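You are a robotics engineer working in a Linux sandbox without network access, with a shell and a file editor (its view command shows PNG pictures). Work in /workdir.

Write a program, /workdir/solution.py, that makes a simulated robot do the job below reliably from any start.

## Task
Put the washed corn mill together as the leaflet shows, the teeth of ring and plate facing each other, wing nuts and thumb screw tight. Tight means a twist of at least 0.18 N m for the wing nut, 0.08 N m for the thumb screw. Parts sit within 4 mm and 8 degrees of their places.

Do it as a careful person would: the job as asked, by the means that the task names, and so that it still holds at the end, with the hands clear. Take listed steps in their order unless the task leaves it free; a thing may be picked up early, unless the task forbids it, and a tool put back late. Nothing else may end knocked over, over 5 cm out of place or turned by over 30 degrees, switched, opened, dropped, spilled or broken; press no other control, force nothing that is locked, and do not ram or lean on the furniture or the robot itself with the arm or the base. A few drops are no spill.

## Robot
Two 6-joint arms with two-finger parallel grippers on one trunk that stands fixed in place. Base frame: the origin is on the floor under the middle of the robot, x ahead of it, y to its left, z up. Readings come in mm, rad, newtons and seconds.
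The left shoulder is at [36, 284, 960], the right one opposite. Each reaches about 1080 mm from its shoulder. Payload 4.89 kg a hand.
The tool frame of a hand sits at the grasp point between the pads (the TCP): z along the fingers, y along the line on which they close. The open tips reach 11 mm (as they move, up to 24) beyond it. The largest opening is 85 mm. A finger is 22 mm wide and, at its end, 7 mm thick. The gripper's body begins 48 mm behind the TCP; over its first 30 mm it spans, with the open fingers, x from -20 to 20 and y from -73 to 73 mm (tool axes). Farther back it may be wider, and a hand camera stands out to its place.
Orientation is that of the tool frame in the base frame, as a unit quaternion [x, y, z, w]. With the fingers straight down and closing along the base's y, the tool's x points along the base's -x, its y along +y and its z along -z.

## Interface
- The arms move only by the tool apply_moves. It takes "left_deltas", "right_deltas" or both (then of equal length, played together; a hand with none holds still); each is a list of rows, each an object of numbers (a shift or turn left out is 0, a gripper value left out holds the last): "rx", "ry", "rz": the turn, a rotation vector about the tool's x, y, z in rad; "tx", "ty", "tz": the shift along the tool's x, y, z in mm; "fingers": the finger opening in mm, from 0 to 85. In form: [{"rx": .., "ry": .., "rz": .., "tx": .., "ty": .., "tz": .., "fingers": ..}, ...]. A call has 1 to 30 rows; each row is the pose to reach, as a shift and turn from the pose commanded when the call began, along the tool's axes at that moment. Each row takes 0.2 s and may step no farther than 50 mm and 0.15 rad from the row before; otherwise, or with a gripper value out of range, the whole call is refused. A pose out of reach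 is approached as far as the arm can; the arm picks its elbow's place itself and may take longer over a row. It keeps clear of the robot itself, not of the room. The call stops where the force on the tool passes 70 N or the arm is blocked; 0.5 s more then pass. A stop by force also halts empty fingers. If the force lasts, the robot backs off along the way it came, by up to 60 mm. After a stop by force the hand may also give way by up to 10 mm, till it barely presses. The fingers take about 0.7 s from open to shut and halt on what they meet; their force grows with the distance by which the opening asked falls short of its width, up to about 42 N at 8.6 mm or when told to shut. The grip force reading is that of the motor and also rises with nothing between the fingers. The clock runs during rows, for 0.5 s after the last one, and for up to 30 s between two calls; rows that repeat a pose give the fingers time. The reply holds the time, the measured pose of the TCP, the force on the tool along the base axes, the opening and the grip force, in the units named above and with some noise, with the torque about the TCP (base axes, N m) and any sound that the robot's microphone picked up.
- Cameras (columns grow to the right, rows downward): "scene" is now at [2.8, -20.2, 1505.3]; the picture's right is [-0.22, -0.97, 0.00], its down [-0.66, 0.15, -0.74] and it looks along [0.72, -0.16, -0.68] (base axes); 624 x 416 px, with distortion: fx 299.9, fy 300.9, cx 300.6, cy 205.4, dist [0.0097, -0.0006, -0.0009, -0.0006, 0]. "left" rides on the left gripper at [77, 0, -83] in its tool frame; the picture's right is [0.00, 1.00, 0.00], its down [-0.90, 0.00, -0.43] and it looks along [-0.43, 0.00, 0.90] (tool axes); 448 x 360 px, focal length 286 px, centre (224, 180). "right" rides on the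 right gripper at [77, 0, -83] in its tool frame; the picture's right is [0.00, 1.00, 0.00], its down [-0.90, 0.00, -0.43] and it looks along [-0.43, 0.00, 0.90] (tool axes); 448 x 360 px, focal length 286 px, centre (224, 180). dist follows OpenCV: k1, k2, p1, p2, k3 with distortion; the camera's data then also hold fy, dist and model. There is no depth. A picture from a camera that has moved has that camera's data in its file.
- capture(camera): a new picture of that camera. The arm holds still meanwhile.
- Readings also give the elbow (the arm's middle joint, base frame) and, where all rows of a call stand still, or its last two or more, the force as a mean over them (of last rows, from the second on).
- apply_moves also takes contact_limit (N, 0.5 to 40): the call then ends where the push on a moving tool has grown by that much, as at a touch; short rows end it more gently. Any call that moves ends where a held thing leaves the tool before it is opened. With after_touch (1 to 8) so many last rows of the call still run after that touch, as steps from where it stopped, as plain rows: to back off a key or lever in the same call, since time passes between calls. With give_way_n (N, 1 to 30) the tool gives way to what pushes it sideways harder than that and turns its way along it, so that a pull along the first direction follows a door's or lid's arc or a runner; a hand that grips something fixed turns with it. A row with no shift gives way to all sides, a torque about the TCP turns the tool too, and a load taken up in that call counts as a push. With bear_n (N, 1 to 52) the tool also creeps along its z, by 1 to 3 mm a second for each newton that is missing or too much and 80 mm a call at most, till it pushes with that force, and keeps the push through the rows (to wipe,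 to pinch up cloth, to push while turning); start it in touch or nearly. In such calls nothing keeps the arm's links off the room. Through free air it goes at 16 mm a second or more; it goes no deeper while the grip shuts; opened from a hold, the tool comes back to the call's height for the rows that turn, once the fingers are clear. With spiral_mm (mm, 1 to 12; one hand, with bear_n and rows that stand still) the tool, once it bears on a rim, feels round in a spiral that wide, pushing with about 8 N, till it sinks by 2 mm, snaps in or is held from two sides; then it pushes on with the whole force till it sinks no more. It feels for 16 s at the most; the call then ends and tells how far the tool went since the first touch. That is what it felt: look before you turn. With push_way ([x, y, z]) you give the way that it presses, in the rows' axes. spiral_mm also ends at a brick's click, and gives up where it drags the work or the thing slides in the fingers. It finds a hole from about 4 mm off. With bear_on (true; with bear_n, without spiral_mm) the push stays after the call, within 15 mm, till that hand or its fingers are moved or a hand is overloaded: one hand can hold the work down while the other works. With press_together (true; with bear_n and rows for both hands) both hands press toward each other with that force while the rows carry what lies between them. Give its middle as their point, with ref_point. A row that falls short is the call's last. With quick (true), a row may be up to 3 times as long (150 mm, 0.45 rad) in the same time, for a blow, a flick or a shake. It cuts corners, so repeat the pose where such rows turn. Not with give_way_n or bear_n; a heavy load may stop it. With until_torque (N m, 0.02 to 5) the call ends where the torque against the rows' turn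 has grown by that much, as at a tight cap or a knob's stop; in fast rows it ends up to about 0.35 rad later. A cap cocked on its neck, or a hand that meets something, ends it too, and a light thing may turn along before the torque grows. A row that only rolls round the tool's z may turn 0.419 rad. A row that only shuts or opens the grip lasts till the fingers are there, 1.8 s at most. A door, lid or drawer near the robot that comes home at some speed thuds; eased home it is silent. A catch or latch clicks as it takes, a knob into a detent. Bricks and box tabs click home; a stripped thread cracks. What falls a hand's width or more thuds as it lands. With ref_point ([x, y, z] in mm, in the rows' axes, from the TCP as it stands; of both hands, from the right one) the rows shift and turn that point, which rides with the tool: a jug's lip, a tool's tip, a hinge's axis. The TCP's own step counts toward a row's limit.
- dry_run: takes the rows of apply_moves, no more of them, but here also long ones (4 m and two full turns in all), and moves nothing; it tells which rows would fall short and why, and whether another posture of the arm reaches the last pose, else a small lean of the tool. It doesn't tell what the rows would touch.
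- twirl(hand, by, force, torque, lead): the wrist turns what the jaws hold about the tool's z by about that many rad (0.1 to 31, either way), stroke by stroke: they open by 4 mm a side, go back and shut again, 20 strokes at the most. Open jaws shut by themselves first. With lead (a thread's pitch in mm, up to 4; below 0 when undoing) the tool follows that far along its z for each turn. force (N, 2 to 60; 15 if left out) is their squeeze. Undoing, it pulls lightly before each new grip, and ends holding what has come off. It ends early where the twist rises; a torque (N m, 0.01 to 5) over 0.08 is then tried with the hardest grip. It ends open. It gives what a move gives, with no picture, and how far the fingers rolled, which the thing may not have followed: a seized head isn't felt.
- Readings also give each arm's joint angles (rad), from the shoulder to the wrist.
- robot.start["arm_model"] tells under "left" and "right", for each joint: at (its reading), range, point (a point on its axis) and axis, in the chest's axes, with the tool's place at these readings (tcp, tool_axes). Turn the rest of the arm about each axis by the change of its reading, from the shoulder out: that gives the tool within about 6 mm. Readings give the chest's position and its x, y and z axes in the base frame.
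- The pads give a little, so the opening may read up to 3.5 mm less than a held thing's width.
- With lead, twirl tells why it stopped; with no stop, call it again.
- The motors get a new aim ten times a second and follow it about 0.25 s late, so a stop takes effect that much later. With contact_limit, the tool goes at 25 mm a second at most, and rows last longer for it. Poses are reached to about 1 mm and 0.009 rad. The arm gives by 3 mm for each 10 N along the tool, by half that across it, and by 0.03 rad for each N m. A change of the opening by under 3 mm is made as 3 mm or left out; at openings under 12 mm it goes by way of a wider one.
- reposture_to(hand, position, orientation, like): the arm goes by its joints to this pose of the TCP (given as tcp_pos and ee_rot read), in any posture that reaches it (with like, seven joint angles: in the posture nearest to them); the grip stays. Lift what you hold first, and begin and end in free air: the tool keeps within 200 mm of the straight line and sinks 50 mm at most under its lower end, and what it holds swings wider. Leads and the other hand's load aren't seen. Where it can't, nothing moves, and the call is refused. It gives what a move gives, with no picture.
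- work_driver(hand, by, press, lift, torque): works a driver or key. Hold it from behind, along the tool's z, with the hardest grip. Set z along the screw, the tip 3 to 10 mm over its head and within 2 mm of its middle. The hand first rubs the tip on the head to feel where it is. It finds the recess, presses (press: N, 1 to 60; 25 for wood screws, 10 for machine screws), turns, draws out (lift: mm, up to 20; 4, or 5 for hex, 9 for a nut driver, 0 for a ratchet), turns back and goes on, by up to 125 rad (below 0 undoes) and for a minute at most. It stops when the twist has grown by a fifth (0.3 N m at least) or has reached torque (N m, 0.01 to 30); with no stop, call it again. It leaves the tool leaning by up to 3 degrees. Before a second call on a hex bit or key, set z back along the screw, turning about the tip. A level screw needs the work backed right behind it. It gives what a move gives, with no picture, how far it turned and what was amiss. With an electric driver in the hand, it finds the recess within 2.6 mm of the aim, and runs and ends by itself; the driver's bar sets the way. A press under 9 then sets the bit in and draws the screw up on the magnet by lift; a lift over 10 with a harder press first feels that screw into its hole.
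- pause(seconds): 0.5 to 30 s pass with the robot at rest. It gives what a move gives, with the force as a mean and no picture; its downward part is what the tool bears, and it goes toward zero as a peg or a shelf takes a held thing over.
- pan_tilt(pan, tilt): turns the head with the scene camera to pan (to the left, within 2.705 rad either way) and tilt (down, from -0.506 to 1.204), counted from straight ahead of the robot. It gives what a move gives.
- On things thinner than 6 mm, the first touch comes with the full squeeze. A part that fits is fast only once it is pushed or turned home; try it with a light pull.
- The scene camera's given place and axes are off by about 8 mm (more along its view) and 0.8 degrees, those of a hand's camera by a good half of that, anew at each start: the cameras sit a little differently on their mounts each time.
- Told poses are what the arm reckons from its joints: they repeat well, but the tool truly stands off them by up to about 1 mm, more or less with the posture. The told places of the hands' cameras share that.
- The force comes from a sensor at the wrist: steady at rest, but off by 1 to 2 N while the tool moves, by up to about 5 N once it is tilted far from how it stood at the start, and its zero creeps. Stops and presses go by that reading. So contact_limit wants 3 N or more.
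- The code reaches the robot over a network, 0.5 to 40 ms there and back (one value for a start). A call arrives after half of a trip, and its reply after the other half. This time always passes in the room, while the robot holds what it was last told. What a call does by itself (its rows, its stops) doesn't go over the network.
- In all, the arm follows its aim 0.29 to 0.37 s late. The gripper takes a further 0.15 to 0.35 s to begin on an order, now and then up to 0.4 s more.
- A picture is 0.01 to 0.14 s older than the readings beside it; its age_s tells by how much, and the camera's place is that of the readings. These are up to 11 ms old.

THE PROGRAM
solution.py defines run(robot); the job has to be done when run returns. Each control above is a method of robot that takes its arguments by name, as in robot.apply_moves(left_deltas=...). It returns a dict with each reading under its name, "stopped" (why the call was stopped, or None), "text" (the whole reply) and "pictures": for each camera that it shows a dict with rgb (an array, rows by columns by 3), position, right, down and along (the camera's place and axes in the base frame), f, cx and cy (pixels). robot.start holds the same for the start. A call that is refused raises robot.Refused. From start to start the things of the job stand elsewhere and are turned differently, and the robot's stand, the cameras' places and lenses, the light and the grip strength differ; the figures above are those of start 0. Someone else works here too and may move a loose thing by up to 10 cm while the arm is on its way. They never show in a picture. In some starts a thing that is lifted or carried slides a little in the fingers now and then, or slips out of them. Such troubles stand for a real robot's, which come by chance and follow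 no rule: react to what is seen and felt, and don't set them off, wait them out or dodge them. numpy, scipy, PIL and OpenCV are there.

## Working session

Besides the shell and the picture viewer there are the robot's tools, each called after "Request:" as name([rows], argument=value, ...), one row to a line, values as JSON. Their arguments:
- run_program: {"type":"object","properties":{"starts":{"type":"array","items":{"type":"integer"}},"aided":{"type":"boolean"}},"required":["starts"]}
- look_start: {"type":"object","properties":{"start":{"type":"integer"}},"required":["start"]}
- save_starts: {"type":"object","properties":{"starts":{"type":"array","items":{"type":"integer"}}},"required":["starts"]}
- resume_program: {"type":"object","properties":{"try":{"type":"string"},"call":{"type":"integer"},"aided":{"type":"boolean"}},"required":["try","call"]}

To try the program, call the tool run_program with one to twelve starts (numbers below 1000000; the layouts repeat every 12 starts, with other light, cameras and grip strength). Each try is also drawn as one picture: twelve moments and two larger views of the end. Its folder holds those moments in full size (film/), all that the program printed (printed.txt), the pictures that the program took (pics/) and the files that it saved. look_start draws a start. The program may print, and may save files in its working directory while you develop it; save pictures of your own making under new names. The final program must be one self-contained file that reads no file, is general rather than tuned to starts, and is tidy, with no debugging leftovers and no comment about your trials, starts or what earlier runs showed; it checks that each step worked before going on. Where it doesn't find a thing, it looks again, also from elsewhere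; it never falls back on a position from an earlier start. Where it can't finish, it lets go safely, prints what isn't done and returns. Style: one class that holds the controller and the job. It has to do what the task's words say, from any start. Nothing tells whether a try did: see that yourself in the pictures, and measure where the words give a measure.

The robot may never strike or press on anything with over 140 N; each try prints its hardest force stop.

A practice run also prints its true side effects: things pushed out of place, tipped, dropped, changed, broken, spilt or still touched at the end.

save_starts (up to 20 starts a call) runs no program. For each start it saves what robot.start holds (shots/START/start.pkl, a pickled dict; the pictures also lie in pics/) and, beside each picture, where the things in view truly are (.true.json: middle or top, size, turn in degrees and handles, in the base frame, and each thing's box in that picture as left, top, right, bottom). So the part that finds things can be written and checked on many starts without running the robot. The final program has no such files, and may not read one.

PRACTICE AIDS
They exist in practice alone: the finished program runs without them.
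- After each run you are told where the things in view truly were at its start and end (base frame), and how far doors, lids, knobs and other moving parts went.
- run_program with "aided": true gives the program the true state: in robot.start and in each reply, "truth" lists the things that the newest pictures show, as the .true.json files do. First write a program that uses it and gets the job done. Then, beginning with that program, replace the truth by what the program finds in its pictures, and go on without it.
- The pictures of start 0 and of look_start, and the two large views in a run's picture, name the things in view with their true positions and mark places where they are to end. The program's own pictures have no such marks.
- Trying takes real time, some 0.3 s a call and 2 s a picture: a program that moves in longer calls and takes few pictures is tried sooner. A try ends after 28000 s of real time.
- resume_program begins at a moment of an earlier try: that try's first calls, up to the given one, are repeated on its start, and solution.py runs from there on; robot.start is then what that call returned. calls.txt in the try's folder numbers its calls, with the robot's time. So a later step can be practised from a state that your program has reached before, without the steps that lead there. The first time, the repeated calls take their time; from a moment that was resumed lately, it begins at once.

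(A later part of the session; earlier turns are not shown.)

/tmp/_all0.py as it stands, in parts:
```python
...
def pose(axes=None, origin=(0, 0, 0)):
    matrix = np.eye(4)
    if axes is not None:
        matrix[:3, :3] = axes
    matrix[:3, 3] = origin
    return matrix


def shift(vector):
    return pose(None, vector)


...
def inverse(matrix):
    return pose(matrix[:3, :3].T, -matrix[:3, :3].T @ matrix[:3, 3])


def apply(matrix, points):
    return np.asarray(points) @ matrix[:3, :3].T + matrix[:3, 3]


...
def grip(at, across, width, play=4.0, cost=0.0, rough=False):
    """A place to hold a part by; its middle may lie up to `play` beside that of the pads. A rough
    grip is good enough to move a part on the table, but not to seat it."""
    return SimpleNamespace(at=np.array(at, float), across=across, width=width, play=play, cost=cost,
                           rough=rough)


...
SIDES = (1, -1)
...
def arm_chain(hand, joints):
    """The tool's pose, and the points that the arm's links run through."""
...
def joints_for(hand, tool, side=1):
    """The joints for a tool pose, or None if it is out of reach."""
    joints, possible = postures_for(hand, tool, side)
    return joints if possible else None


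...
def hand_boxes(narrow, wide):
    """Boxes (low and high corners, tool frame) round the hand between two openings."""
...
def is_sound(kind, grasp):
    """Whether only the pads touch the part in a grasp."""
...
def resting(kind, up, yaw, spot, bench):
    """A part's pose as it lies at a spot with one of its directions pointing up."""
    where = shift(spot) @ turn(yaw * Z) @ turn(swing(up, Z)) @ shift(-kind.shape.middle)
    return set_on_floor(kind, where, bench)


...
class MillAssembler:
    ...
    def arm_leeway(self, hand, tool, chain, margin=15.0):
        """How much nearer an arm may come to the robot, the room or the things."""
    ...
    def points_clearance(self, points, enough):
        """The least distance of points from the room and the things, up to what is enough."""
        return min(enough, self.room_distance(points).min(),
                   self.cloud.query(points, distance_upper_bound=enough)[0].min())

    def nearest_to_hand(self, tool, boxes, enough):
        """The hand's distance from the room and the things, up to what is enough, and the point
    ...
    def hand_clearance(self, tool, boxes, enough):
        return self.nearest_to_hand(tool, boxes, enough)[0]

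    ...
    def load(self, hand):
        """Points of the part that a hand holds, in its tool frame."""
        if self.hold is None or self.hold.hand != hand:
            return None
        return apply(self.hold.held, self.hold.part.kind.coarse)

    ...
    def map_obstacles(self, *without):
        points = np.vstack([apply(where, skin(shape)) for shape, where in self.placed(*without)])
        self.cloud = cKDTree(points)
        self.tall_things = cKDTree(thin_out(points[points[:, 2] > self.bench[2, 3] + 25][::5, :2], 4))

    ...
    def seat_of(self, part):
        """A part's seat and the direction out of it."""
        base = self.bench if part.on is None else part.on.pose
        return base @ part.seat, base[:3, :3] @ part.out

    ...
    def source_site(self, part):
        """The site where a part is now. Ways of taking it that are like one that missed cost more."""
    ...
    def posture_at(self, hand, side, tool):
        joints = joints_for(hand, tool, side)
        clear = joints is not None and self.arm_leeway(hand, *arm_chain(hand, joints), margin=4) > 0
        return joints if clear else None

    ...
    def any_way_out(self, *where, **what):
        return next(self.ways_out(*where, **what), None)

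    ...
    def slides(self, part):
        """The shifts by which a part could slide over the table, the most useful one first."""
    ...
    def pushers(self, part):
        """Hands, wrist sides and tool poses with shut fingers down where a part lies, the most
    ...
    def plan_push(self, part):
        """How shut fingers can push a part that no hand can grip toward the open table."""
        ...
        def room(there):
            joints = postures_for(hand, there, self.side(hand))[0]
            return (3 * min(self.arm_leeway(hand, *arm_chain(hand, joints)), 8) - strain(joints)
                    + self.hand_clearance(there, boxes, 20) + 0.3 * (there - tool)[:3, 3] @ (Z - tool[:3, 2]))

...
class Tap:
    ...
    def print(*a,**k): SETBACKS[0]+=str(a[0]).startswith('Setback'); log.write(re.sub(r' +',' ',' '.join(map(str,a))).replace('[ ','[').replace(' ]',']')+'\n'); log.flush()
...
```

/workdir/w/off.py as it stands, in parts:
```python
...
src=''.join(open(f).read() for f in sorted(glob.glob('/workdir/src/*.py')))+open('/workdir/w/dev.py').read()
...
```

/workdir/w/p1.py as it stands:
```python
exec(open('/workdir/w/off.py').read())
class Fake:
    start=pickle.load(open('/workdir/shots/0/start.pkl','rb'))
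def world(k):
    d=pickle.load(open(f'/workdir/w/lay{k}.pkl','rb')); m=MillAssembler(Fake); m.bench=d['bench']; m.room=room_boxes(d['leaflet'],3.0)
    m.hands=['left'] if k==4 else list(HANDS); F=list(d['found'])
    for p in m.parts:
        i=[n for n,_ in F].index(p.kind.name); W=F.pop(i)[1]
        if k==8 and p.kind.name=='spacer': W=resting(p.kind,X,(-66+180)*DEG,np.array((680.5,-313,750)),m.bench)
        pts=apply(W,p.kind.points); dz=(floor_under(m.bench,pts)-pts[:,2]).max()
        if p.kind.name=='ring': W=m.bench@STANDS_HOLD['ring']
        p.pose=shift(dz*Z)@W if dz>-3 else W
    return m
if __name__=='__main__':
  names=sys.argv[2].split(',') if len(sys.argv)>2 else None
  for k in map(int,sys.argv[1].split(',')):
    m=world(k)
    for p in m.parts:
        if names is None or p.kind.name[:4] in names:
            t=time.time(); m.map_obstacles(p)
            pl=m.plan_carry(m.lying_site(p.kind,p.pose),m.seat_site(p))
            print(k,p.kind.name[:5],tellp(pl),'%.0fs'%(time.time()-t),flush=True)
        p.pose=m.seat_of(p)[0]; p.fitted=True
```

```bash
cd /workdir && export OMP_NUM_THREADS=1 && cat > w/k2.py <<'E'
exec(open('/workdir/w/p1.py').read().split("if __name__")[0])
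def crank_case():
    m=world(10)
    for p in m.parts[:8]: p.pose=m.seat_of(p)[0]; p.fitted=True
    lid=m.parts[11]; lid.pose=resting(lid.kind,Z,0,np.array((771.,40,750)),m.bench)
    p=m.parts[8]; p.pose=pickle.load(open('/workdir/w/crank039.pkl','rb')); return m,p
if __name__=='__main__':
    m,p=crank_case(); m.map_obstacles(p); src=m.source_site(p)
    print(inverse(m.room[0][5]).round(2))
    for e in np.nonzero(np.isfinite(src.costs[1]).any(1))[0]:
        g=p.kind.grasps[src.grasp_of[e]]; T=p.pose@g.tool
        gap,c=m.nearest_to_hand(T,hand_boxes(g.grip.width,g.grip.width+10),6)
        print(g.grip.width,T[:3,2].round(2),T[:3,0].round(1),is_sound(p.kind,g),round(gap,1),None if c is None else apply(inverse(m.bench),c).round(),[m.posture_at('right',s,T) is not None for s in SIDES])
    print([s.round() for s in m.slides(p)]); print(len(list(m.pushers(p))))
    try: m.plan_push(p)
    except Setback as e: print(e)
E
python w/k2.py | awk 'NR<5 || NR%3==0 || NR>90' | cut -c1-400; grep -n "def map_obstacles" -A22 src/*.py
```

```text
[[   0.85   -0.23    0.48  204.43]
 [   0.2     0.97    0.12 -312.63]
 [  -0.49   -0.      0.87    2.15]
 [   0.      0.      0.      1.  ]]
24.6 [ 0.48 -0.43 -0.77] [-0.6  0.5 -0.6] True -0.5 [   4. -144.  144.] [False, False]
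24.6 [ 0.37 -0.34 -0.87] [-0.7  0.5 -0.5] True -1.1 [  39. -258.   56.] [False, False]
24.6 [ 0.24 -0.24 -0.94] [-0.7  0.6 -0.3] True -0.1 [  55. -260.   17.] [True, False]
24.6 [ 0.11 -0.13 -0.98] [-0.8  0.6 -0.2] True -0.1 [  47. -258.   34.] [True, False]
24.6 [ 0.11 -0.13 -0.98] [-0.8  0.6 -0.2] True -1.0 [  52. -255.    8.] [True, False]
24.6 [-0.02 -0.02 -1.  ] [-0.8  0.6 -0. ] True -0.3 [  55. -258.   36.] [False, False]
24.6 [ 0.65 -0.57 -0.5 ] [ 0.4 -0.3  0.9] False 0.9 [  52. -258.   24.] [False, False]
24.6 [ 0.57 -0.51 -0.64] [ 0.5 -0.4  0.8] False -0.2 [  -0. -140.  143.] [False, False]
24.6 [ 0.48 -0.43 -0.77] [ 0.6 -0.5  0.6] True -0.5 [   4. -144.  144.] [False, False]
24.6 [ 0.37 -0.34 -0.87] [ 0.7 -0.5  0.5] True -1.1 [  39. -258.   56.] [False, False]
24.6 [ 0.24 -0.24 -0.94] [ 0.7 -0.6  0.3] True -0.1 [  55. -260.   17.] [True, False]
24.6 [ 0.11 -0.13 -0.98] [ 0.8 -0.6  0.2] True -0.1 [  47. -258.   34.] [True, False]
24.6 [ 0.11 -0.13 -0.98] [ 0.8 -0.6  0.2] True -1.0 [  52. -255.    8.] [True, False]
24.6 [-0.02 -0.02 -1.  ] [ 0.8 -0.6  0. ] True -0.3 [  55. -258.   36.] [False, False]
8 [ 0.48  0.57 -0.67] [-0.4 -0.5 -0.7] False -3.6 [  50. -258.   71.] [True, False]
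8 [ 0.4   0.47 -0.78] [-0.5 -0.6 -0.6] True -4.3 [  55. -258.   93.] [False, False]
8 [ 0.3   0.36 -0.88] [-0.6 -0.7 -0.5] True -4.7 [  34. -258.  145.] [False, False]
8 [ 0.2   0.24 -0.95] [-0.6 -0.7 -0.3] True 4.3 None [True, False]
8 [ 0.09  0.11 -0.99] [-0.6 -0.8 -0.1] True 6 None [True, False]
8 [-0.02 -0.02 -1.  ] [-0.6 -0.8  0. ] True 6 None [True, False]
8 [-0.02 -0.02 -1.  ] [-0.6 -0.8  0. ] True 3.1 None [True, False]
8 [ 0.6   0.71 -0.37] [0.2 0.3 0.9] False -9.4 [  41. -258.   44.] [False, False]
8 [ 0.55  0.65 -0.53] [0.3 0.4 0.9] False -6.8 [  45. -258.   56.] [True, True]
8 [ 0.48  0.57 -0.67] [0.4 0.5 0.7] False -2.7 [  50. -258.   68.] [True, False]
8 [ 0.4   0.47 -0.78] [0.5 0.6 0.6] True -4.3 [  55. -258.   93.] [False, False]
8 [ 0.3   0.36 -0.88] [0.6 0.7 0.5] True -4.7 [  34. -258.  145.] [False, False]
8 [ 0.2   0.24 -0.95] [0.6 0.7 0.3] True 4.3 None [True, False]
8 [ 0.09  0.11 -0.99] [0.6 0.8 0.1] True 6 None [True, False]
8 [-0.02 -0.02 -1.  ] [ 0.6  0.8 -0. ] True 6 None [True, False]
8 [-0.02 -0.02 -1.  ] [ 0.6  0.8 -0. ] True 6 None [True, False]
8 [-0.02 -0.02 -1.  ] [ 0.6  0.8 -0. ] True 6 None [True, False]
8 [-0.02 -0.02 -1.  ] [ 0.6  0.8 -0. ] True 3.1 None [True, False]
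[array([-19.,   5.,   0.]), array([-13.,   7.,  -0.]), array([-11.,  11.,  -0.]), array([-10.,  17.,  -0.]), array([-7., 24., -0.]), array([-0., 30., -0.])]
160
there is no way to take hold of the crank
src/f_looking.py:65:    def map_obstacles(self, *without):
src/f_looking.py-66-        points = np.vstack([apply(where, skin(shape)) for shape, where in self.placed(*without)])
src/f_looking.py-67-        self.cloud = cKDTree(points)
src/f_looking.py-68-        self.tall_things = cKDTree(thin_out(points[points[:, 2] > self.bench[2, 3] + 25][::5, :2], 4))
src/f_looking.py-69-
src/f_looking.py-70-    def find_mill(self):
src/f_looking.py-71-        """Finds the bench with the head camera and confirms it with a hand camera."""
src/f_looking.py-72-        for hand in HANDS:
src/f_looking.py-73-            self.travel(hand, FOLDED)
src/f_looking.py-74-            self.set_fingers(hand, OPEN)
src/f_looking.py-75-        pan = self.state["head pan, tilt"][0]
src/f_looking.py-76-        for glance in (0, 0.5, -0.5, 1.0, -1.0):
src/f_looking.py-77-            self.state = self.robot.pan_tilt(pan=pan + glance, tilt=0.7)
src/f_looking.py-78-            scene = make_view(self.robot.capture(camera="scene")["pictures"]["scene"])
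src/f_looking.py-79-            score, bench = find_bench(scene)
src/f_looking.py-80-            if score < 0.25:
src/f_looking.py-81-                continue
src/f_looking.py-82-            self.bench, self.room = bench, room_boxes(find_leaflet([scene], bench))
src/f_looking.py-83-            self.map_obstacles()
src/f_looking.py-84-            target = apply(self.bench, (-110, 0, 0))
src/f_looking.py-85-            hand = self.nearest_hands(target, HANDS)[0]
src/f_looking.py-86-            view = self.look(hand, target, self.bench[:3, :3] @ direction(2.6, 0.3), 430)
src/f_looking.py-87-            if view is not None:
```

```bash
cd /workdir && export OMP_NUM_THREADS=1 && cat > w/k3.py <<'E'
exec(open('/workdir/w/k2.py').read().split("if __name__==")[0])
m,p=crank_case(); m.map_obstacles(p); src=m.source_site(p)
for e in np.nonzero(np.isfinite(src.costs[1]).any(1))[0]:
    g=p.kind.grasps[src.grasp_of[e]]; T=p.pose@g.tool; w=g.grip.width
    gap,c=m.nearest_to_hand(T,hand_boxes(w,w+10),6)
    if gap>0.5 and is_sound(p.kind,g) and m.posture_at('right',1,T) is not None:
        pts=apply(g.held,p.kind.coarse); F=shift(src.out)@T
        print(T[:3,2].round(2),T[:3,0].round(1),round(gap,1),joints_for('right',T).round(2),'freed',m.posture_at('right',1,F) is not None,round(m.hand_clearance(F,hand_boxes(w,w),9),1),'load',round(m.points_clearance(apply(F,pts),30),1),
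          'loaded',m.any_way_out('right',1,F,w,2.7,load=pts) is not None,'empty',m.any_way_out('right',1,T,w+10,2.7,left=pts) is not None)
        o=[]
        for r in range(0,200,20):
            U=shift(r*Z)@T; j=joints_for('right',U)
            o.append(None if j is None else (round(m.arm_leeway('right',*arm_chain('right',j),margin=4)),round(m.hand_clearance(U,hand_boxes(w,w),30)),round(m.points_clearance(apply(U,pts),30))))
        print('   ',o)
E
python w/k3.py | cut -c1-250
```

```text
[ 0.2   0.24 -0.95] [-0.6 -0.7 -0.3] 6 [-0.09  1.07  0.97  2.23  1.31 -0.94] freed True -0.1 load 10.9 loaded False empty True
    [(10, 7, 0), (19, 0, 12), (32, -4, 12), (48, -5, 12), (89, 4, 12), (89, 13, 12), (89, 27, 12), (84, 30, 13), (67, 30, 25), (50, 30, 30)]
[ 0.2   0.24 -0.95] [-0.6 -0.7 -0.3] 6 [-0.09  1.07  0.97  2.23  1.31 -0.94] freed True -0.1 load 10.9 loaded False empty True
    [(9, 7, 0), (18, 0, 12), (31, -4, 12), (47, -5, 12), (89, 2, 12), (89, 11, 12), (89, 26, 12), (86, 30, 13), (69, 30, 25), (52, 30, 30)]
[ 0.2   0.24 -0.95] [-0.6 -0.7 -0.3] 4.3 [-0.09  1.08  0.97  2.23  1.31 -0.94] freed True -0.1 load 10.9 loaded False empty True
    [(9, 4, 0), (17, 0, 12), (30, -4, 12), (45, -5, 12), (61, 0, 12), (89, 10, 12), (89, 25, 12), (88, 30, 13), (71, 30, 25), (55, 30, 30)]
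[ 0.2   0.24 -0.95] [-0.6 -0.7 -0.3] 0.5 [-0.09  1.08  0.97  2.24  1.31 -0.94] freed True 2.9 load 10.9 loaded False empty True
    [(9, 1, 0), (16, 1, 12), (28, -4, 12), (43, -5, 12), (58, -3, 12), (89, 8, 12), (89, 21, 12), (89, 30, 13), (75, 30, 25), (58, 30, 30)]
[ 0.09  0.11 -0.99] [-0.6 -0.8 -0.1] 6 [-0.05  1.13  0.79  2.01  1.46 -0.91] freed True -3.9 load 10.9 loaded False empty False
    [(14, 10, 0), (22, -4, 12), (35, -5, 12), (50, -5, 12), (74, 5, 12), (74, 14, 12), (74, 29, 12), (74, 30, 13), (66, 30, 25), (49, 30, 30)]
[ 0.09  0.11 -0.99] [-0.6 -0.8 -0.1] 6 [-0.05  1.13  0.79  2.01  1.46 -0.91] freed True -2.7 load 10.9 loaded False empty False
    [(13, 8, 0), (21, -3, 12), (34, -5, 12), (48, -5, 12), (74, 3, 12), (74, 13, 12), (74, 28, 12), (74, 30, 13), (68, 30, 25), (51, 30, 30)]
[ 0.09  0.11 -0.99] [-0.6 -0.8 -0.1] 5.9 [-0.05  1.14  0.79  2.01  1.46 -0.91] freed True -0.4 load 10.9 loaded False empty False
    [(12, 6, 0), (20, -2, 12), (32, -5, 12), (47, -5, 12), (63, 1, 12), (74, 11, 12), (74, 26, 12), (74, 30, 13), (70, 30, 25), (53, 30, 30)]
[ 0.09  0.11 -0.99] [-0.6 -0.8 -0.1] 1.9 [-0.05  1.14  0.79  2.02  1.46 -0.91] freed True 3.3 load 10.9 loaded False empty False
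    [(11, 2, 0), (18, 2, 12), (29, -5, 12), (43, -5, 12), (59, -2, 12), (74, 9, 12), (74, 24, 12), (74, 30, 13), (74, 30, 25), (57, 30, 30)]
[-0.02 -0.02 -1.  ] [-0.6 -0.8  0. ] 6 [-0.01  1.24  0.53  1.75  1.59 -0.88] freed True 0.1 load 10.9 loaded False empty False
    [(18, 12, 0), (27, 1, 12), (40, 1, 12), (54, 0, 12), (59, 8, 12), (59, 18, 12), (59, 30, 12), (59, 30, 13), None, None]
[-0.02 -0.02 -1.  ] [-0.6 -0.8  0. ] 6 [-0.01  1.24  0.53  1.75  1.59 -0.88] freed True 0.1 load 10.9 loaded False empty False
    [(17, 10, 0), (26, 1, 12), (38, 1, 12), (53, 0, 12), (59, 8, 12), (59, 16, 12), (59, 30, 12), (59, 30, 13), None, None]
[-0.02 -0.02 -1.  ] [-0.6 -0.8  0. ] 6 [-0.01  1.24  0.53  1.76  1.59 -0.88] freed True 0.9 load 10.9 loaded False empty False
    [(17, 7, 0), (25, 1, 12), (36, 1, 12), (51, 0, 12), (59, 5, 12), (59, 15, 12), (59, 28, 12), (59, 30, 13), None, None]
[-0.02 -0.02 -1.  ] [-0.6 -0.8  0. ] 3.1 [-0.01  1.25  0.54  1.76  1.59 -0.88] freed True 3.4 load 10.9 loaded False empty False
    [(16, 3, 0), (23, 3, 12), (34, 1, 12), (48, 0, 12), (59, 2, 12), (59, 12, 12), (59, 26, 12), (59, 30, 13), (59, 30, 25), None]
[ 0.2   0.24 -0.95] [0.6 0.7 0.3] 6 [-0.09  1.07  0.97  2.23  1.31  2.2 ] freed True -0.1 load 10.9 loaded False empty True
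    [(10, 7, 0), (19, 0, 12), (32, -4, 12), (48, -5, 12), (107, 4, 12), (107, 13, 12), (101, 27, 12), (84, 30, 13), (67, 30, 25), (50, 30, 30)]
[ 0.2   0.24 -0.95] [0.6 0.7 0.3] 6 [-0.09  1.07  0.97  2.23  1.31  2.2 ] freed True -0.1 load 10.9 loaded False empty True
    [(9, 7, 0), (18, 0, 12), (31, -4, 12), (47, -5, 12), (107, 2, 12), (107, 11, 12), (103, 26, 12), (86, 30, 13), (69, 30, 25), (52, 30, 30)]
[ 0.2   0.24 -0.95] [0.6 0.7 0.3] 4.3 [-0.09  1.08  0.97  2.23  1.31  2.2 ] freed True -0.1 load 10.9 loaded False empty True
    [(9, 4, 0), (17, 0, 12), (30, -4, 12), (45, -5, 12), (61, 0, 12), (107, 10, 12), (105, 25, 12), (88, 30, 13), (71, 30, 25), (55, 30, 30)]
[ 0.2   0.24 -0.95] [0.6 0.7 0.3] 0.5 [-0.09  1.08  0.97  2.24  1.31  2.21] freed True 2.9 load 10.9 loaded False empty True
    [(9, 1, 0), (16, 1, 12), (28, -4, 12), (43, -5, 12), (58, -3, 12), (107, 8, 12), (107, 21, 12), (92, 30, 13), (75, 30, 25), (58, 30, 30)]
[ 0.09  0.11 -0.99] [0.6 0.8 0.1] 6 [-0.05  1.13  0.79  2.01  1.46  2.23] freed True -3.9 load 10.9 loaded False empty False
    [(14, 10, 0), (22, -4, 12), (35, -5, 12), (50, -5, 12), (96, 5, 12), (96, 14, 12), (96, 29, 12), (83, 30, 13), (66, 30, 25), (49, 30, 30)]
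[ 0.09  0.11 -0.99] [0.6 0.8 0.1] 6 [-0.05  1.13  0.79  2.01  1.46  2.23] freed True -2.7 load 10.9 loaded False empty False
    [(13, 8, 0), (21, -3, 12), (34, -5, 12), (48, -5, 12), (96, 3, 12), (96, 13, 12), (96, 28, 12), (85, 30, 13), (68, 30, 25), (51, 30, 30)]
[ 0.09  0.11 -0.99] [0.6 0.8 0.1] 5.9 [-0.05  1.14  0.79  2.01  1.46  2.23] freed True -0.4 load 10.9 loaded False empty False
    [(12, 6, 0), (20, -2, 12), (32, -5, 12), (47, -5, 12), (63, 1, 12), (96, 11, 12), (96, 26, 12), (87, 30, 13), (70, 30, 25), (53, 30, 30)]
[ 0.09  0.11 -0.99] [0.6 0.8 0.1] 1.9 [-0.05  1.14  0.79  2.02  1.46  2.23] freed True 3.3 load 10.9 loaded False empty False
    [(11, 2, 0), (18, 2, 12), (29, -5, 12), (43, -5, 12), (59, -2, 12), (96, 9, 12), (96, 24, 12), (91, 30, 13), (74, 30, 25), (57, 30, 30)]
[-0.02 -0.02 -1.  ] [ 0.6  0.8 -0. ] 6 [-0.01  1.24  0.53  1.75  1.59  2.26] freed True 0.1 load 10.9 loaded False empty False
    [(18, 12, 0), (27, 1, 12), (40, 1, 12), (54, 0, 12), (85, 8, 12), (85, 18, 12), (85, 30, 12), (85, 30, 13), None, None]
[-0.02 -0.02 -1.  ] [ 0.6  0.8 -0. ] 6 [-0.01  1.24  0.53  1.75  1.59  2.26] freed True 0.1 load 10.9 loaded False empty False
    [(17, 10, 0), (26, 1, 12), (38, 1, 12), (53, 0, 12), (85, 8, 12), (85, 16, 12), (85, 30, 12), (85, 30, 13), None, None]
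[-0.02 -0.02 -1.  ] [ 0.6  0.8 -0. ] 6 [-0.01  1.24  0.53  1.76  1.59  2.26] freed True 0.9 load 10.9 loaded False empty False
    [(17, 7, 0), (25, 1, 12), (36, 1, 12), (51, 0, 12), (85, 5, 12), (85, 15, 12), (85, 28, 12), (85, 30, 13), None, None]
[-0.02 -0.02 -1.  ] [ 0.6  0.8 -0. ] 3.1 [-0.01  1.25  0.54  1.76  1.59  2.26] freed True 3.4 load 10.9 loaded False empty False
    [(16, 3, 0), (23, 3, 12), (34, 1, 12), (48, 0, 12), (85, 2, 12), (85, 12, 12), (85, 26, 12), (85, 30, 13), (79, 30, 25), None]
```

```bash
cd /workdir && export OMP_NUM_THREADS=1; (timeout 1500 python w/mc4.py 0,1,2,3,4,5 0 50 90 > w/o1.txt 2>&1 &) ; timeout 1500 python w/mc4.py 7,8,9,10,11,12 0 50 90 > w/o2.txt 2>&1; sleep 5; cat w/o1.txt w/o2.txt
```

```text
NONE 0/5 L2 auger at [187.  75.] up [1. 0. 0.] 1s
NONE 0/15 L3 auger at [205.  26.] up [1. 0. 0.] 1s
== 0 {'take': 47, 'NONE': 2, 'aside': 1}
NONE 1/8 L3 ring at [179.  49.] up [0. 0. 1.] 1s
NONE 1/14 L11 ring at [150. -23.] up [0. 0. 1.] 1s
NONE 1/19 L6 ring at [136.  28.] up [ 0.  0. -1.] 1s
NONE 1/37 L0 ring at [225.  39.] up [ 0.  0. -1.] 1s
NONE 1/41 L8 ring at [209. 139.] up [0. 0. 1.] 1s
== 1 {'take': 43, 'NONE': 5, 'aside': 2}
NONE 2/1 L11 plate at [ 73. -76.] up [1. 0. 0.] 4s
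NONE 2/6 L10 plate at [231.  71.] up [1. 0. 0.] 1s
NONE 2/13 L9 plate at [103.  35.] up [0. 0. 1.] 1s
push 2/15 L11 plate at [26. 43.] up [ 0.5  0.  -0.9] 6s
NONE 2/21 L2 plate at [30. 11.] up [ 1.   0.  -0.3] 2s
NONE 2/43 L2 plate at [203.  27.] up [1.  0.  0.3] 1s
== 2 {'take': 44, 'NONE': 5, 'push': 1}
NONE 3/38 L2 colla at [91. 24.] up [1. 0. 0.] 1s
push 3/46 L3 colla at [-7. 19.] up [0. 0. 1.] 6s
== 3 {'take': 48, 'NONE': 1, 'push': 1}
NONE 4/0 L8 yoke at [192. 123.] up [-0.5  0.  -0.9] 3s
NONE 4/1 L8 yoke at [ 66. -43.] up [-0.5  0.  -0.9] 3s
NONE 4/5 L0 yoke at [235.  11.] up [ 0.  -0.6 -0.8] 1s
NONE 4/17 L10 yoke at [151.  50.] up [-0.5  0.  -0.9] 1s
NONE 4/19 L1 yoke at [ 150. -111.] up [ 0.  -0.6 -0.8] 1s
NONE 4/28 L11 yoke at [114.  22.] up [0.  1.  0.1] 1s
push 4/31 L2 yoke at [84. 68.] up [0. 0. 1.] 1s
== 4 {'NONE': 6, 'take': 43, 'push': 1}
push 5/1 L10 wing  at [113. -41.] up [ 0.  0. -1.] 1s
NONE 5/4 L0 wing  at [172.  32.] up [0.3 0.9 0.1] 1s
NONE 5/5 L7 wing  at [134.  19.] up [ 0.  0. -1.] 1s
NONE 5/8 L6 wing  at [ 52. -55.] up [ 0.   0.9 -0.5] 2s
NONE 5/11 L1 wing  at [249.  11.] up [ 0.   0.9 -0.5] 0s
NONE 5/12 L11 wing  at [174.  34.] up [ 0.  0. -1.] 1s
push 5/14 L6 wing  at [ 24. 100.] up [ 0.  0. -1.] 2s
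NONE 5/16 L2 wing  at [212.  73.] up [0.3 0.9 0.1] 1s
NONE 5/18 L9 wing  at [ 192. -122.] up [0. 1. 0.] 1s
NONE 5/22 L0 wing  at [ 212. -190.] up [0. 0. 1.] 1s
NONE 5/24 L2 wing  at [188. -61.] up [-0.3  0.9  0.1] 1s
NONE 5/26 L0 wing  at [233. -39.] up [ 0.  0. -1.] 0s
NONE 5/29 L0 wing  at [115.  16.] up [0. 0. 1.] 1s
push 5/32 L1 wing  at [ 102. -130.] up [0. 0. 1.] 3s
NONE 5/35 L2 wing  at [27. 55.] up [0. 1. 0.] 3s
NONE 5/42 L2 wing  at [177. -52.] up [ 0.  0. -1.] 1s
NONE 5/45 L6 wing  at [221.  28.] up [0.3 0.9 0.1] 0s
== 5 {'take': 32, 'push': 3, 'NONE': 14, 'aside': 1}
NONE 7/33 L9 space at [ 52. -27.] up [1. 0. 0.] 5s
== 7 {'take': 47, 'aside': 2, 'NONE': 1}
NONE 8/2 L0 crank at [ 232. -126.] up [ 0. -1.  0.] 1s
push 8/9 L5 crank at [  83. -271.] up [ 0. -1.  0.] 3s
push 8/12 L6 crank at [ 130. -382.] up [ 0. -1.  0.] 1s
push 8/15 L3 crank at [ 108. -105.] up [-1.  0. -0.] 1s
push 8/16 L11 crank at [ 154. -226.] up [-1.  0. -0.] 1s
push 8/33 L6 crank at [  67. -137.] up [ 1.  0. -0.] 1s
== 8 {'take': 44, 'NONE': 1, 'push': 5}
NONE 9/2 L1 thumb at [ 124. -159.] up [0.  0.9 0.3] 1s
NONE 9/6 L7 thumb at [43. 13.] up [ 0.4  0.9 -0.2] 2s
NONE 9/15 L8 thumb at [202. -28.] up [ 0.4  0.9 -0.2] 0s
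push 9/23 L7 thumb at [  49. -154.] up [ 0.   1.  -0.2] 2s
NONE 9/48 L7 thumb at [  -1. -106.] up [0. 0. 1.] 6s
== 9 {'take': 44, 'NONE': 4, 'push': 1, 'aside': 1}
push 10/29 L4 hoppe at [ 150. -335.] up [0.9 0.  0.5] 2s
push 10/33 L5 hoppe at [124.  12.] up [0. 0. 1.] 2s
push 10/35 L3 hoppe at [-37.  42.] up [0. 0. 1.] 11s
== 10 {'take': 47, 'push': 3}
push 11/0 L1 lid at [ -17. -227.] up [ 0.5  0.  -0.9] 10s
NONE 11/2 L1 lid at [170. -31.] up [0. 0. 1.] 2s
push 11/3 L9 lid at [  60. -170.] up [ 0.5  0.  -0.9] 2s
push 11/4 L5 lid at [-149.  -53.] up [ 0.  0. -1.] 4s
NONE 11/6 L10 lid at [ 97. -18.] up [ 0.  0. -1.] 1s
push 11/8 L7 lid at [  81. -177.] up [ 0.  0. -1.] 1s
push 11/9 L8 lid at [-86. -41.] up [ 0.  0. -1.] 4s
push 11/10 L4 lid at [  -5. -217.] up [ 0.5  0.  -0.9] 3s
NONE 11/11 L3 lid at [109. -45.] up [ 0.  0. -1.] 1s
push 11/12 L9 lid at [ -75. -176.] up [ 0.  0. -1.] 2s
push 11/13 L2 lid at [-96.  23.] up [ 0.  0. -1.] 4s
push 11/14 L7 lid at [  89. -125.] up [ 0.  0. -1.] 2s
NONE 11/15 L6 lid at [145. -61.] up [ 0.5  0.  -0.9] 2s
NONE 11/17 L7 lid at [ 75. -11.] up [ 0.5  0.  -0.9] 2s
NONE 11/18 L11 lid at [157.  43.] up [ 0.  0. -1.] 1s
push 11/21 L2 lid at [ -77. -163.] up [ 0.  0. -1.] 2s
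NONE 11/23 L1 lid at [ 101. -102.] up [ 0.  0. -1.] 1s
NONE 11/24 L9 lid at [201.  33.] up [0. 0. 1.] 1s
push 11/25 L4 lid at [-114.  -83.] up [ 0.  0. -1.] 2s
push 11/26 L9 lid at [-50. -12.] up [ 0.  0. -1.] 15s
push 11/28 L3 lid at [-101.  227.] up [ 0.  0. -1.] 2s
NONE 11/29 L5 lid at [ 81. -18.] up [ 0.  0. -1.] 2s
push 11/30 L5 lid at [105.   1.] up [ 0.  0. -1.] 1s
push 11/31 L11 lid at [105. -79.] up [ 0.  0. -1.] 2s
push 11/32 L11 lid at [53.  1.] up [ 0.  0. -1.] 2s
NONE 11/33 L1 lid at [ 128. -142.] up [ 0.5  0.  -0.9] 2s
push 11/36 L8 lid at [ -26. -171.] up [ 0.5  0.  -0.9] 23s
NONE 11/38 L9 lid at [  36. -194.] up [ 0.5  0.  -0.9] 3s
NONE 11/40 L6 lid at [144.  -1.] up [ 0.5  0.  -0.9] 1s
push 11/41 L2 lid at [ -86. -160.] up [ 0.  0. -1.] 2s
push 11/42 L6 lid at [ 117. -213.] up [ 0.  0. -1.] 2s
NONE 11/44 L3 lid at [125. -49.] up [ 0.5  0.  -0.9] 2s
NONE 11/45 L8 lid at [125. -47.] up [ 0.5  0.  -0.9] 2s
push 11/47 L4 lid at [  82. -128.] up [ 0.5  0.  -0.9] 1s
push 11/48 L8 lid at [-86. -57.] up [ 0.  0. -1.] 4s
push 11/49 L0 lid at [-119. -209.] up [ 0.  0. -1.] 2s
== 11 {'push': 22, 'take': 14, 'NONE': 14}
NONE 12/5 L0 cup at [ 214. -123.] up [1.  0.  0.2] 1s
NONE 12/8 L2 cup at [109.  37.] up [ 0.  0. -1.] 1s
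== 12 {'take': 48, 'NONE': 2}
```

```bash
cd /workdir && cat w/ed.py && grep -n "way_out\|ways_out\|find_ways" src/*.py && cat src/f_looking.py
```

```text
def sub(f,a,b,count=1):
    f=f if '/' in f else __import__('glob').glob(f'/workdir/src/{f}*')[0]
    s=open(f).read(); assert a in s,('not found',a[:60]); assert count!=1 or s.count(a)==1,('ambiguous',a[:60])
    open(f,'w').write(s.replace(a,b))
def cut(f,a,b,new=''):
    """replace from the start of a up to the start of b"""
    f=f if '/' in f else __import__('glob').glob(f'/workdir/src/{f}*')[0]
    s=open(f).read(); i=s.index(a); j=s.index(b,i+1) if b else len(s)
    open(f,'w').write(s[:i]+new+s[j:]); return s[i:j]
src/g_planning.py:70:    def ways_out(self, hand, side, tool, opening, least, load=None, left=None, leads=(), widening=0.0):
src/g_planning.py:109:    def any_way_out(self, *where, **what):
src/g_planning.py:110:        return next(self.ways_out(*where, **what), None)
src/g_planning.py:112:    def best_way_out(self, hand, side, tool, opening, least, load=None, left=None, leads=()):
src/g_planning.py:122:            ways = self.ways_out(hand, side, tool, opening, least, load, left, leads, widening)
src/g_planning.py:155:              or not self.find_ways(visit, self.any_way_out)):
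src/g_planning.py:160:    def find_ways(self, visit, way_out):
src/g_planning.py:163:        way_out = partial(way_out, visit.hand, visit.side, least=visit.least)
src/g_planning.py:164:        loaded = way_out(freed, width, load=visit.points, leads=[25 * unit(visit.out)])
src/g_planning.py:166:        visit.empty = loaded and way_out(visit.tool, width + ROOM_TO_OPEN, left=visit.points)
src/g_planning.py:369:        way_in, way_out = (self.any_way_out(hand, side, there, 0, 0.7, left=local[clear])
src/g_planning.py:371:        if not (way_in and way_out):
src/g_planning.py:375:                               way_out=[shift(slide) @ start] + way_out)
src/h_handling.py:51:        way = self.best_way_out(hand, 1, tool, self.opening(hand), 1.0)
src/h_handling.py:64:            way = (self.best_way_out(hand, self.side(hand), tool, opening, least, load=load)
src/h_handling.py:65:                   or self.best_way_out(hand, self.side(hand), tool, opening, least))
src/h_handling.py:258:        way = self.best_way_out(hand, self.side(hand), tool, opening, least,
src/h_handling.py:285:        self.carry(push.hand, push.way_out if went else push.way_in[::-1])
src/j_job.py:17:            self.find_ways(visit, self.best_way_out)

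    # -------------------------------------------------------------------------------- looking

    def picture(self, hand):
        """A new view from a hand's camera."""
        data = self.robot.capture(camera=hand)["pictures"][hand]
        view = make_view(data)
        view.hand, view.opening = hand, self.opening(hand)
        view.tool = view.pose @ inverse(self.told_mount[hand])
        view.mount = self.mount[hand]
        view.pose = view.tool @ view.mount
        return view

    def viewpoint(self, hand, target, toward, distance, slack, size):
        """A clear posture in which the hand's camera sees a point from about a direction. Farther
        from the point than the size, nothing stands in the line of sight."""
        here, found = self.joints(hand), []
        for attempt in range(400):
            stray = self.random.normal(size=3) * slack * attempt / 800
            line_of_sight = -unit(toward + stray)
            camera = frame(line_of_sight, unit(self.random.normal(size=3)),
                           target - distance * line_of_sight) @ turn(-0.1 * X)
            between = target - np.arange(size + 20, distance, 10)[:, None] * line_of_sight
            if np.any(self.cloud.query(between, distance_upper_bound=16)[0] < 16):
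                continue
            for side in (1, -1):
                joints = joints_for(hand, camera @ inverse(CAMERA_MOUNT), side)
                if joints is not None:
                    cost = effort(here, joints) + 8 * angle_between(toward, -line_of_sight)
                    found.append((cost, joints))
        for _, joints in sorted(found, key=by_score)[:150]:
            if all(self.may_travel(hand, joints, opening, margin=TRAVEL_MARGIN + 5)
                   for opening in (OPEN, self.opening(hand))):
                return joints
        return None

    def look(self, hand, target, toward, distance, slack=0.35, size=999.0):
        """A picture of a point from about a direction, or None if the hand cannot get there."""
        joints = self.viewpoint(hand, target, toward, distance, slack, size)
        if joints is None:
            return None
        self.fold_away(other(hand))
        if not self.travel(hand, joints):
            return None
        if self.opening(hand) < OPEN - 5:
            self.set_fingers(hand, OPEN)
        return self.picture(hand)

    def nearest_hands(self, point, hands):
        return sorted(hands, key=lambda hand: norm(apply(MIRROR[hand], ARM_BASE) - point))

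    def fold_away(self, hand):
        """Takes an arm out of the way, so that the other one has the table to itself."""
        for each in self.hands:
            self.get_clear(each)
        if effort(self.joints(hand), FOLDED) > 0.2 and not self.travel(hand, FOLDED):
            raise Setback(f"the {hand} arm cannot get out of the way")

    def placed(self, *without):
        """The solids on the bench with their poses."""
        return [(MILL, self.bench), (STANDS, self.bench)] + [
            (part.kind.shape, part.pose) for part in self.parts
            if part.pose is not None and all(part is not gone for gone in without)]

    def map_obstacles(self, *without):
        points = np.vstack([apply(where, skin(shape)) for shape, where in self.placed(*without)])
        self.cloud = cKDTree(points)
        self.tall_things = cKDTree(thin_out(points[points[:, 2] > self.bench[2, 3] + 25][::5, :2], 4))

    def find_mill(self):
        """Finds the bench with the head camera and confirms it with a hand camera."""
        for hand in HANDS:
            self.travel(hand, FOLDED)
            self.set_fingers(hand, OPEN)
        pan = self.state["head pan, tilt"][0]
        for glance in (0, 0.5, -0.5, 1.0, -1.0):
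            self.state = self.robot.pan_tilt(pan=pan + glance, tilt=0.7)
            scene = make_view(self.robot.capture(camera="scene")["pictures"]["scene"])
            score, bench = find_bench(scene)
            if score < 0.25:
                continue
            self.bench, self.room = bench, room_boxes(find_leaflet([scene], bench))
            self.map_obstacles()
            target = apply(self.bench, (-110, 0, 0))
            hand = self.nearest_hands(target, HANDS)[0]
            view = self.look(hand, target, self.bench[:3, :3] @ direction(2.6, 0.3), 430)
            if view is not None:
                score, bench = find_bench(view)
                if score > 0.25:
                    self.bench = bench
                    self.map_obstacles()
                    return view
            self.travel(hand, FOLDED)
        raise Setback("the mill is nowhere to be seen")

    def calibrate(self, views, spreads):
        """Fits the bench and the mounts of the hand cameras to pictures of the mill."""
        def mount(x, hand):
            return self.told_mount[hand] @ small_move(x[6 + 6 * HANDS.index(hand):][:6])

        def place(x, view):
            return inverse(view.tool @ mount(x, view.hand)) @ level @ small_move(x[:6])

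        level = pose(spin(2, turn_of(self.bench)[2]), (*self.bench[:2, 3], TABLE_TOP))
        start = np.concatenate([six_of(inverse(level) @ self.bench)] + [
            six_of(inverse(self.told_mount[hand]) @ self.mount[hand]) for hand in HANDS])
        sightings = [(view, shape, partial(place, view=view), ())
                     for view in views for shape in (MILL, STANDS)]
        x = fit_edges(sightings, [10, 10, 1, 1e-4, 1e-4, 0.02] + [3, 3, 6, 0.01, 0.01, 0.01] * 2,
                      spreads, start)
        self.bench = level @ small_move(x[:6])
        self.mount = {hand: mount(x, hand) for hand in HANDS}
        for view in views:
            view.mount = self.mount[view.hand]
            view.pose = view.tool @ view.mount

    def study_mill(self, hand, views):
        """Looks at the mill from all round to calibrate a hand's camera; adds to the views."""
        target, side = apply(self.bench, (0, -20, 120)), 1 if hand == "left" else -1
        for azimuth, lean in ((30, 15), (65, 55), (5, 62), (-50, 50)):
            toward = self.bench[:3, :3] @ direction(np.pi - side * azimuth * DEG, lean * DEG)
            view = self.look(hand, target, toward, 250)
            if view is not None:
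                views.append(view)
        own = [view for view in views if view.hand == hand]
        if len(own) >= 3:
            self.calibrate(views, (8, 6, 4, 3, 2, 1.5, 1, 0.7, 0.7))
            self.map_obstacles()
            print(hand, np.array([support(MILL, self.bench, [v]) for v in own]), six_of(self.bench), six_of(inverse(self.told_mount[hand]) @ self.mount[hand]) * [1, 1, 1, 57, 57, 57])  #DBG
            if hand not in self.hands and support(MILL, self.bench, own) > 0.3:
                self.hands.append(hand)

    def scan(self, targets, toward=Z):
        """Pictures from above of points of the bench, each by the nearest hand."""
        views = []
        for hand in sorted(self.hands, key=lambda hand: -effort(self.joints(hand), FOLDED)):
            views += [self.look(hand, target, toward, 310, slack=0.6)
                      for target in apply(self.bench, targets)
                      if self.nearest_hands(target, self.hands)[0] == hand]
        return [view for view in views if view is not None]

    def measure_leaflet(self, where, views):
        """Fits the leaflet's pose closely, so that the fingers can get at a part that lies at its foot.
        It is taken as a little steeper than it is, which leaves more room at its top."""
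        blockers = self.placed()[:2]
        where = fit_pose(LEAFLET, where, views, (8, 8, 3, 1e-3, 0.03, 0.04), (8, 5, 3, 2, 1.2, 0.8), blockers,
                         pivot=where @ turn(-LEAFLET_LEAN * Y))
        print("leaflet", round(support(LEAFLET, where, views, blockers), 2), six_of(inverse(self.bench) @ where))  #DBG
        if support(LEAFLET, where, views, blockers) > 0.48:
            self.room = room_boxes(inverse(self.bench) @ where @ turn(-0.03 * Y), doubt=3.0)

    def get_bearings(self):
        """Finds the mill, calibrates the hand cameras on it and looks over the table for the parts."""
        views = [self.find_mill()]
        for hand in self.nearest_hands(self.bench[:3, 3], HANDS):
            self.study_mill(hand, views)
        if not self.hands:
            raise Setback("no hand camera shows the mill clearly")
        leaflet = find_leaflet(views, self.bench)
        self.room = room_boxes(leaflet)
        views += self.scan(SCAN_POINTS)
        self.measure_leaflet(self.bench @ leaflet, views)
        self.find_in(views)

    def sort_out(self, views, without=None):
        """Prepares views for a search by masking what is known."""
        for view in views:
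            read_paints(view, self.bench, self.room)
            mask_known(view, self.placed(without)[2:])

    def candidates(self, kind, views):
        """Likenesses and poses of what may be a part, from the usual ways to lie to the odd ones."""
        if kind.name in STANDS_HOLD:
            where = self.bench @ STANDS_HOLD[kind.name]
            yield recognise(kind, apply(where, kind.shape.middle), views, self.bench, self.placed()[:2], 0, [where])
        floor = apply(self.bench, grid_of(*WORK_AREA, [min(kind.shape.radius, 50) * 0.4]))
        spots = likely_spots(kind, views, floor, {"brass": 5, "steel": 4}.get(kind.paint, 3))
        found = sorted((recognise(kind, spot, views, self.bench, self.placed()[:1]) for spot in spots),
                       key=by_score)
        while found and found[-1][0] > PLAINLY_LIKE:
            yield found.pop()
        aloft = apply(self.bench, grid_of(*ON_THE_MILL))
        held_up = np.isfinite(self.cloud.query(aloft, distance_upper_bound=kind.shape.radius)[0])
        found += [recognise_tumbled(kind, spot, views, self.bench, self.neighbours(None, spot))
                  for spot in spots[:3] + likely_spots(kind, views, aloft, 2 * (len(views) > 1), held_up)]
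        yield from sorted(found, key=by_score, reverse=True)

    def find_in(self, views, least=LIKE_ENOUGH):
        """Looks in pictures for all parts whose place is not known."""
        self.sort_out(views)
        missing = [part for part in self.parts if part.pose is None and views]
        for part in sorted(missing, key=lambda part: SEARCH_ORDER.index(part.kind.name)):
            tried = []  #DBG
            for score, where in self.candidates(part.kind, views):
                tried.append(score)  #DBG
                if score > least:
                    middle = apply(where, part.kind.shape.middle)
                    score -= 0.08 * sum(norm(middle - spot) < 30 for spot in part.dead_ends[-4:])
                if score > least and self.better_match(part, score, where, views) is None:
                    part.pose = where
                    for view in views:
                        view.free &= ~cover(view, bodies(part.kind.shape, where), 2)
                    break
            print("found", part.kind.name, np.array(tried), err(self, part.kind, part.pose))  #DBG

    def lookalikes(self, part):
        """The other small, loose parts with a part's paint."""
        return [rival for rival in self.parts if rival is not part and not rival.fitted
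                and rival.kind.paint == part.kind.paint and rival.kind.shape.radius < 40]

    def better_match(self, part, score, where, views):
        """A part of another kind that is more like the thing that was taken for this one."""
        spot = apply(where, part.kind.shape.middle)
        rivals = {rival.kind.name: rival for rival in self.lookalikes(part) if rival.kind is not part.kind}
        for rival in rivals.values():
            if recognise(rival.kind, spot, views, self.bench, self.placed()[:1])[0] > score:
                print("  rather", rival.kind.name, "than", part.kind.name, round(score, 2))  #DBG
                return rival
        return None

    def look_with_any(self, target, toward, distance, **options):
        """A list with one view of a point, from the nearest hand that can take it; else empty."""
        views = (self.look(hand, target, toward, distance, **options)
                 for hand in self.nearest_hands(target, self.hands))
        return next(([view] for view in views if view is not None), [])

    def search(self, part):
        """Scans the bench for a part, outward from where it was and round the mill, then again from
        other sides. A faint likeness counts only when a whole scan has shown nothing better."""
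        near = 0 * Z if part.last_seen is None else apply(inverse(self.bench), part.last_seen) * (1, 1, 0)
        targets = [near] + sorted(SCAN_POINTS, key=lambda point: norm(point - near))
        for toward in (Z, direction(2.0, 0.6), direction(-2.0, 0.6)):
            views = []
            for first in range(0, len(targets), 2):
                views += self.scan(targets[first:first + 2], self.bench[:3, :3] @ toward)
                for azimuth, lean in ROUND_THE_MILL if first == 2 else ():
                    aside = self.bench[:3, :3] @ direction(azimuth * DEG, lean * DEG)
                    views += self.look_with_any(apply(self.bench, (0, -20, 60)) + 40 * aside, aside, 300, slack=0.8)
                self.find_in(views, LIKE_ENOUGH if first + 2 >= len(targets) else PLAINLY_LIKE)
                if part.pose is not None:
                    return
        raise Setback(f"the {part.kind.name} is nowhere to be seen")

    def close_views(self, part):
        """Two near pictures of a part from different sides."""
        kind, middle = part.kind, apply(part.pose, part.kind.shape.middle)
        upright = abs(part.pose[2, 2]) > 0.9
        axis = self.bench[:3, 0] if upright else part.pose[:3, 2]
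        azimuth = np.arctan2(axis[1], axis[0]) + np.pi / 2 * (upright or not kind.teeth)
        views, steep = [], 0.7 if kind.teeth else 0.5
        for swerve, lean in [(0, steep), (180, steep)] + [(swerve, 1.05) for swerve in (90, 0, 45, 180, 270)]:
            views += self.look_with_any(middle, direction(azimuth + swerve * DEG, lean), 235,
                                        slack=1.2, size=kind.shape.radius)
            if len(views) == 2:
                break
        return views

    def neighbours(self, part, point, reach=90):
        """The solids near a point, with their poses, but for a part."""
        return [(shape, where) for shape, where in self.placed(part)
                if norm(apply(where, shape.middle) - point) < shape.radius + reach]

    def loose_parts(self, but=None):
        return [part for part in self.parts if part is not but and not part.fitted and part.pose is not None]

    def seems_gone(self, part, views):
        """Whether pictures show the place of a part, but not the part."""
        shape = part.kind.shape
        blockers = self.neighbours(part, apply(part.pose, shape.middle), 150)
        if tally(shape, part.pose, views, blockers)[1] < 80:
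            return False
        seen = fit_pose(shape, part.pose, views, (2, 2, 1, 0.01, 0.01, 0.03), (3, 2, 1.2, 0.8), blockers)
        print("  still", part.kind.name, len(views), round(support(shape, seen, views, blockers), 2)) if support(shape, seen, views, blockers) < 0.42 else 0  #DBG
        return support(shape, seen, views, blockers) < 0.9 * STILL_THERE

    def check_places(self, parts, views):
        """Makes sure that nobody has moved any of some parts. A doubt isn't raised twice in a row."""
        now = self.state["clock"]
        gone = [part for part in parts if now > part.doubted_at + 240 and self.seems_gone(part, views)]
        for part in gone:
            part.doubted_at = now
            self.doubted.append(part)
        if gone:
            raise Mishap(f"the {gone[0].kind.name} seems to have been moved")

    def examine(self, part):
        """Measures a loose part's pose from close by, and searches for it if it is gone."""
        kind = part.kind
        for _ in range(4):
            if part.pose is None:
                self.map_obstacles()
                self.search(part)
            if self.is_near_seat(part):
                return
            spot = part.last_seen = apply(part.pose, kind.shape.middle)
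            self.map_obstacles()
            views, blockers = self.close_views(part), self.neighbours(part, spot)
            self.sort_out(views, part)
            score, where = recognise(kind, spot, views, self.bench, blockers, 3, [part.pose])
            if where is not None:
                tumbled = recognise_tumbled(kind, spot, views, self.bench, blockers, [where])
                print("  tumbled", round(score, 2), round(tumbled[0], 2), round(difference(kind, where, tumbled[1])))  #DBG
                score, where = tumbled if tumbled[0] > 1.06 * score else (score, where)
            print("examined", kind.name, len(views), round(score, 2), err(self, kind, where))  #DBG
            [show(view, [(kind.shape, where)]) for view in views if where is not None]  #DBG
            part.dead_ends.append(spot)
            part.pose = where if score > LIKE_ENOUGH else None
            if part.pose is not None and self.better_match(part, score, where, views):
                for mistaken in [part] + self.lookalikes(part):
                    mistaken.pose = None
            if part.pose is None:
                self.find_in(views, PLAINLY_LIKE)
            elif norm(apply(where, kind.shape.middle) - spot) < 25:
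                grounded = set_on_floor(kind, where, self.bench)
                part.pose, part.dead_ends = grounded if abs(grounded - where)[2, 3] < 3 else where, []
                self.check_places(self.loose_parts(but=part), views)
                return
        raise Setback(f"the {kind.name} cannot be made out")

    def inspect(self, part):
        """Measures a part that is near its seat, and notes whether it sits there."""
        shape, (seat, out) = part.kind.shape, self.seat_of(part)
        self.map_obstacles()
        views = self.close_views(part)
        if not views:
            raise Setback(f"no camera gets a look at the {part.kind.name}")
        blockers = self.neighbours(part, part.pose[:3, 3])
        for view in views:
            view.pose = inverse(self.drift(view, [(shape, part.pose)])) @ view.pose
        usual = support(MILL, self.bench, views, self.placed()[1:])
        for view in views:
            note_known(view, blockers)
        expected = tally(shape, part.pose, views, blockers)[1]

        def rate(where):
            sunk = max(-(where - seat)[:3, 3] @ out - 1.5, 0)
            return support(shape, where, views, blockers, 0.8 * expected) - 0.1 * sunk

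        fits = [fit_pose(shape, start, views, [2] * 3 + [1.5 / shape.radius] * 3, (3, 2, 1.2, 0.8), blockers)
                for start in self.likely_poses(part)]
        shown, where = max(((rate(fit) - 0.04 * (fit is not fits[0]), fit) for fit in fits), key=by_score)
        first = shown  #DBG
        if part.fell:
            askew, there = settle(part.kind, [where], views, blockers, rate, 16)
            shown, where = max((shown, where), (askew - 0.08, there), key=by_score)
        print("  inspect", len(views), round(first, 2), round(shown, 2), "mill", round(usual, 2), (where - seat)[:3, 3] @ self.bench[:3, :3], turn_of(where @ inverse(nearest_alike(part, seat, where))) / DEG, err(self, part.kind, where))  #DBG
        for view in views:  #DBG
            show(view, [(shape, where)], blockers)  #DBG
        off = (where - seat)[:3, 3]
        tilt = norm(turn_of(where @ inverse(nearest_alike(part, seat, where))))
        part.pose = where if shown > (0.66 if part.fell else 0.6) * usual else None
        part.fitted = (part.pose is not None and norm(off - (off @ out) * out) < 3.5 and tilt < 8 * DEG
                       and off @ out < (2.2 if part.tight else part.guided - 1))

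    def locate(self, part):
        """Finds out where a part is, be it in its seat or loose."""
        if self.is_near_seat(part):
            self.inspect(part)
        if not self.is_near_seat(part):
            self.examine(part)

    def likely_poses(self, part):
        """Where a part may be that was left near its seat."""
        seat, out = self.seat_of(part)
        seated = nearest_alike(part, seat, part.pose)
        poses = [part.pose] + [shift(along * out) @ seated for along in (0, 4, 8)]
        if part.kind.name == "ring":
            poses += [shift(along * out - RING_DROP * Z) @ seated for along in (8, 13, 19, 25, 31, 37)]
        angles = np.arange(6 if part.thread else 1) * 30 * DEG
        return [where @ turn(angle * Z) for where in poses for angle in angles]
```

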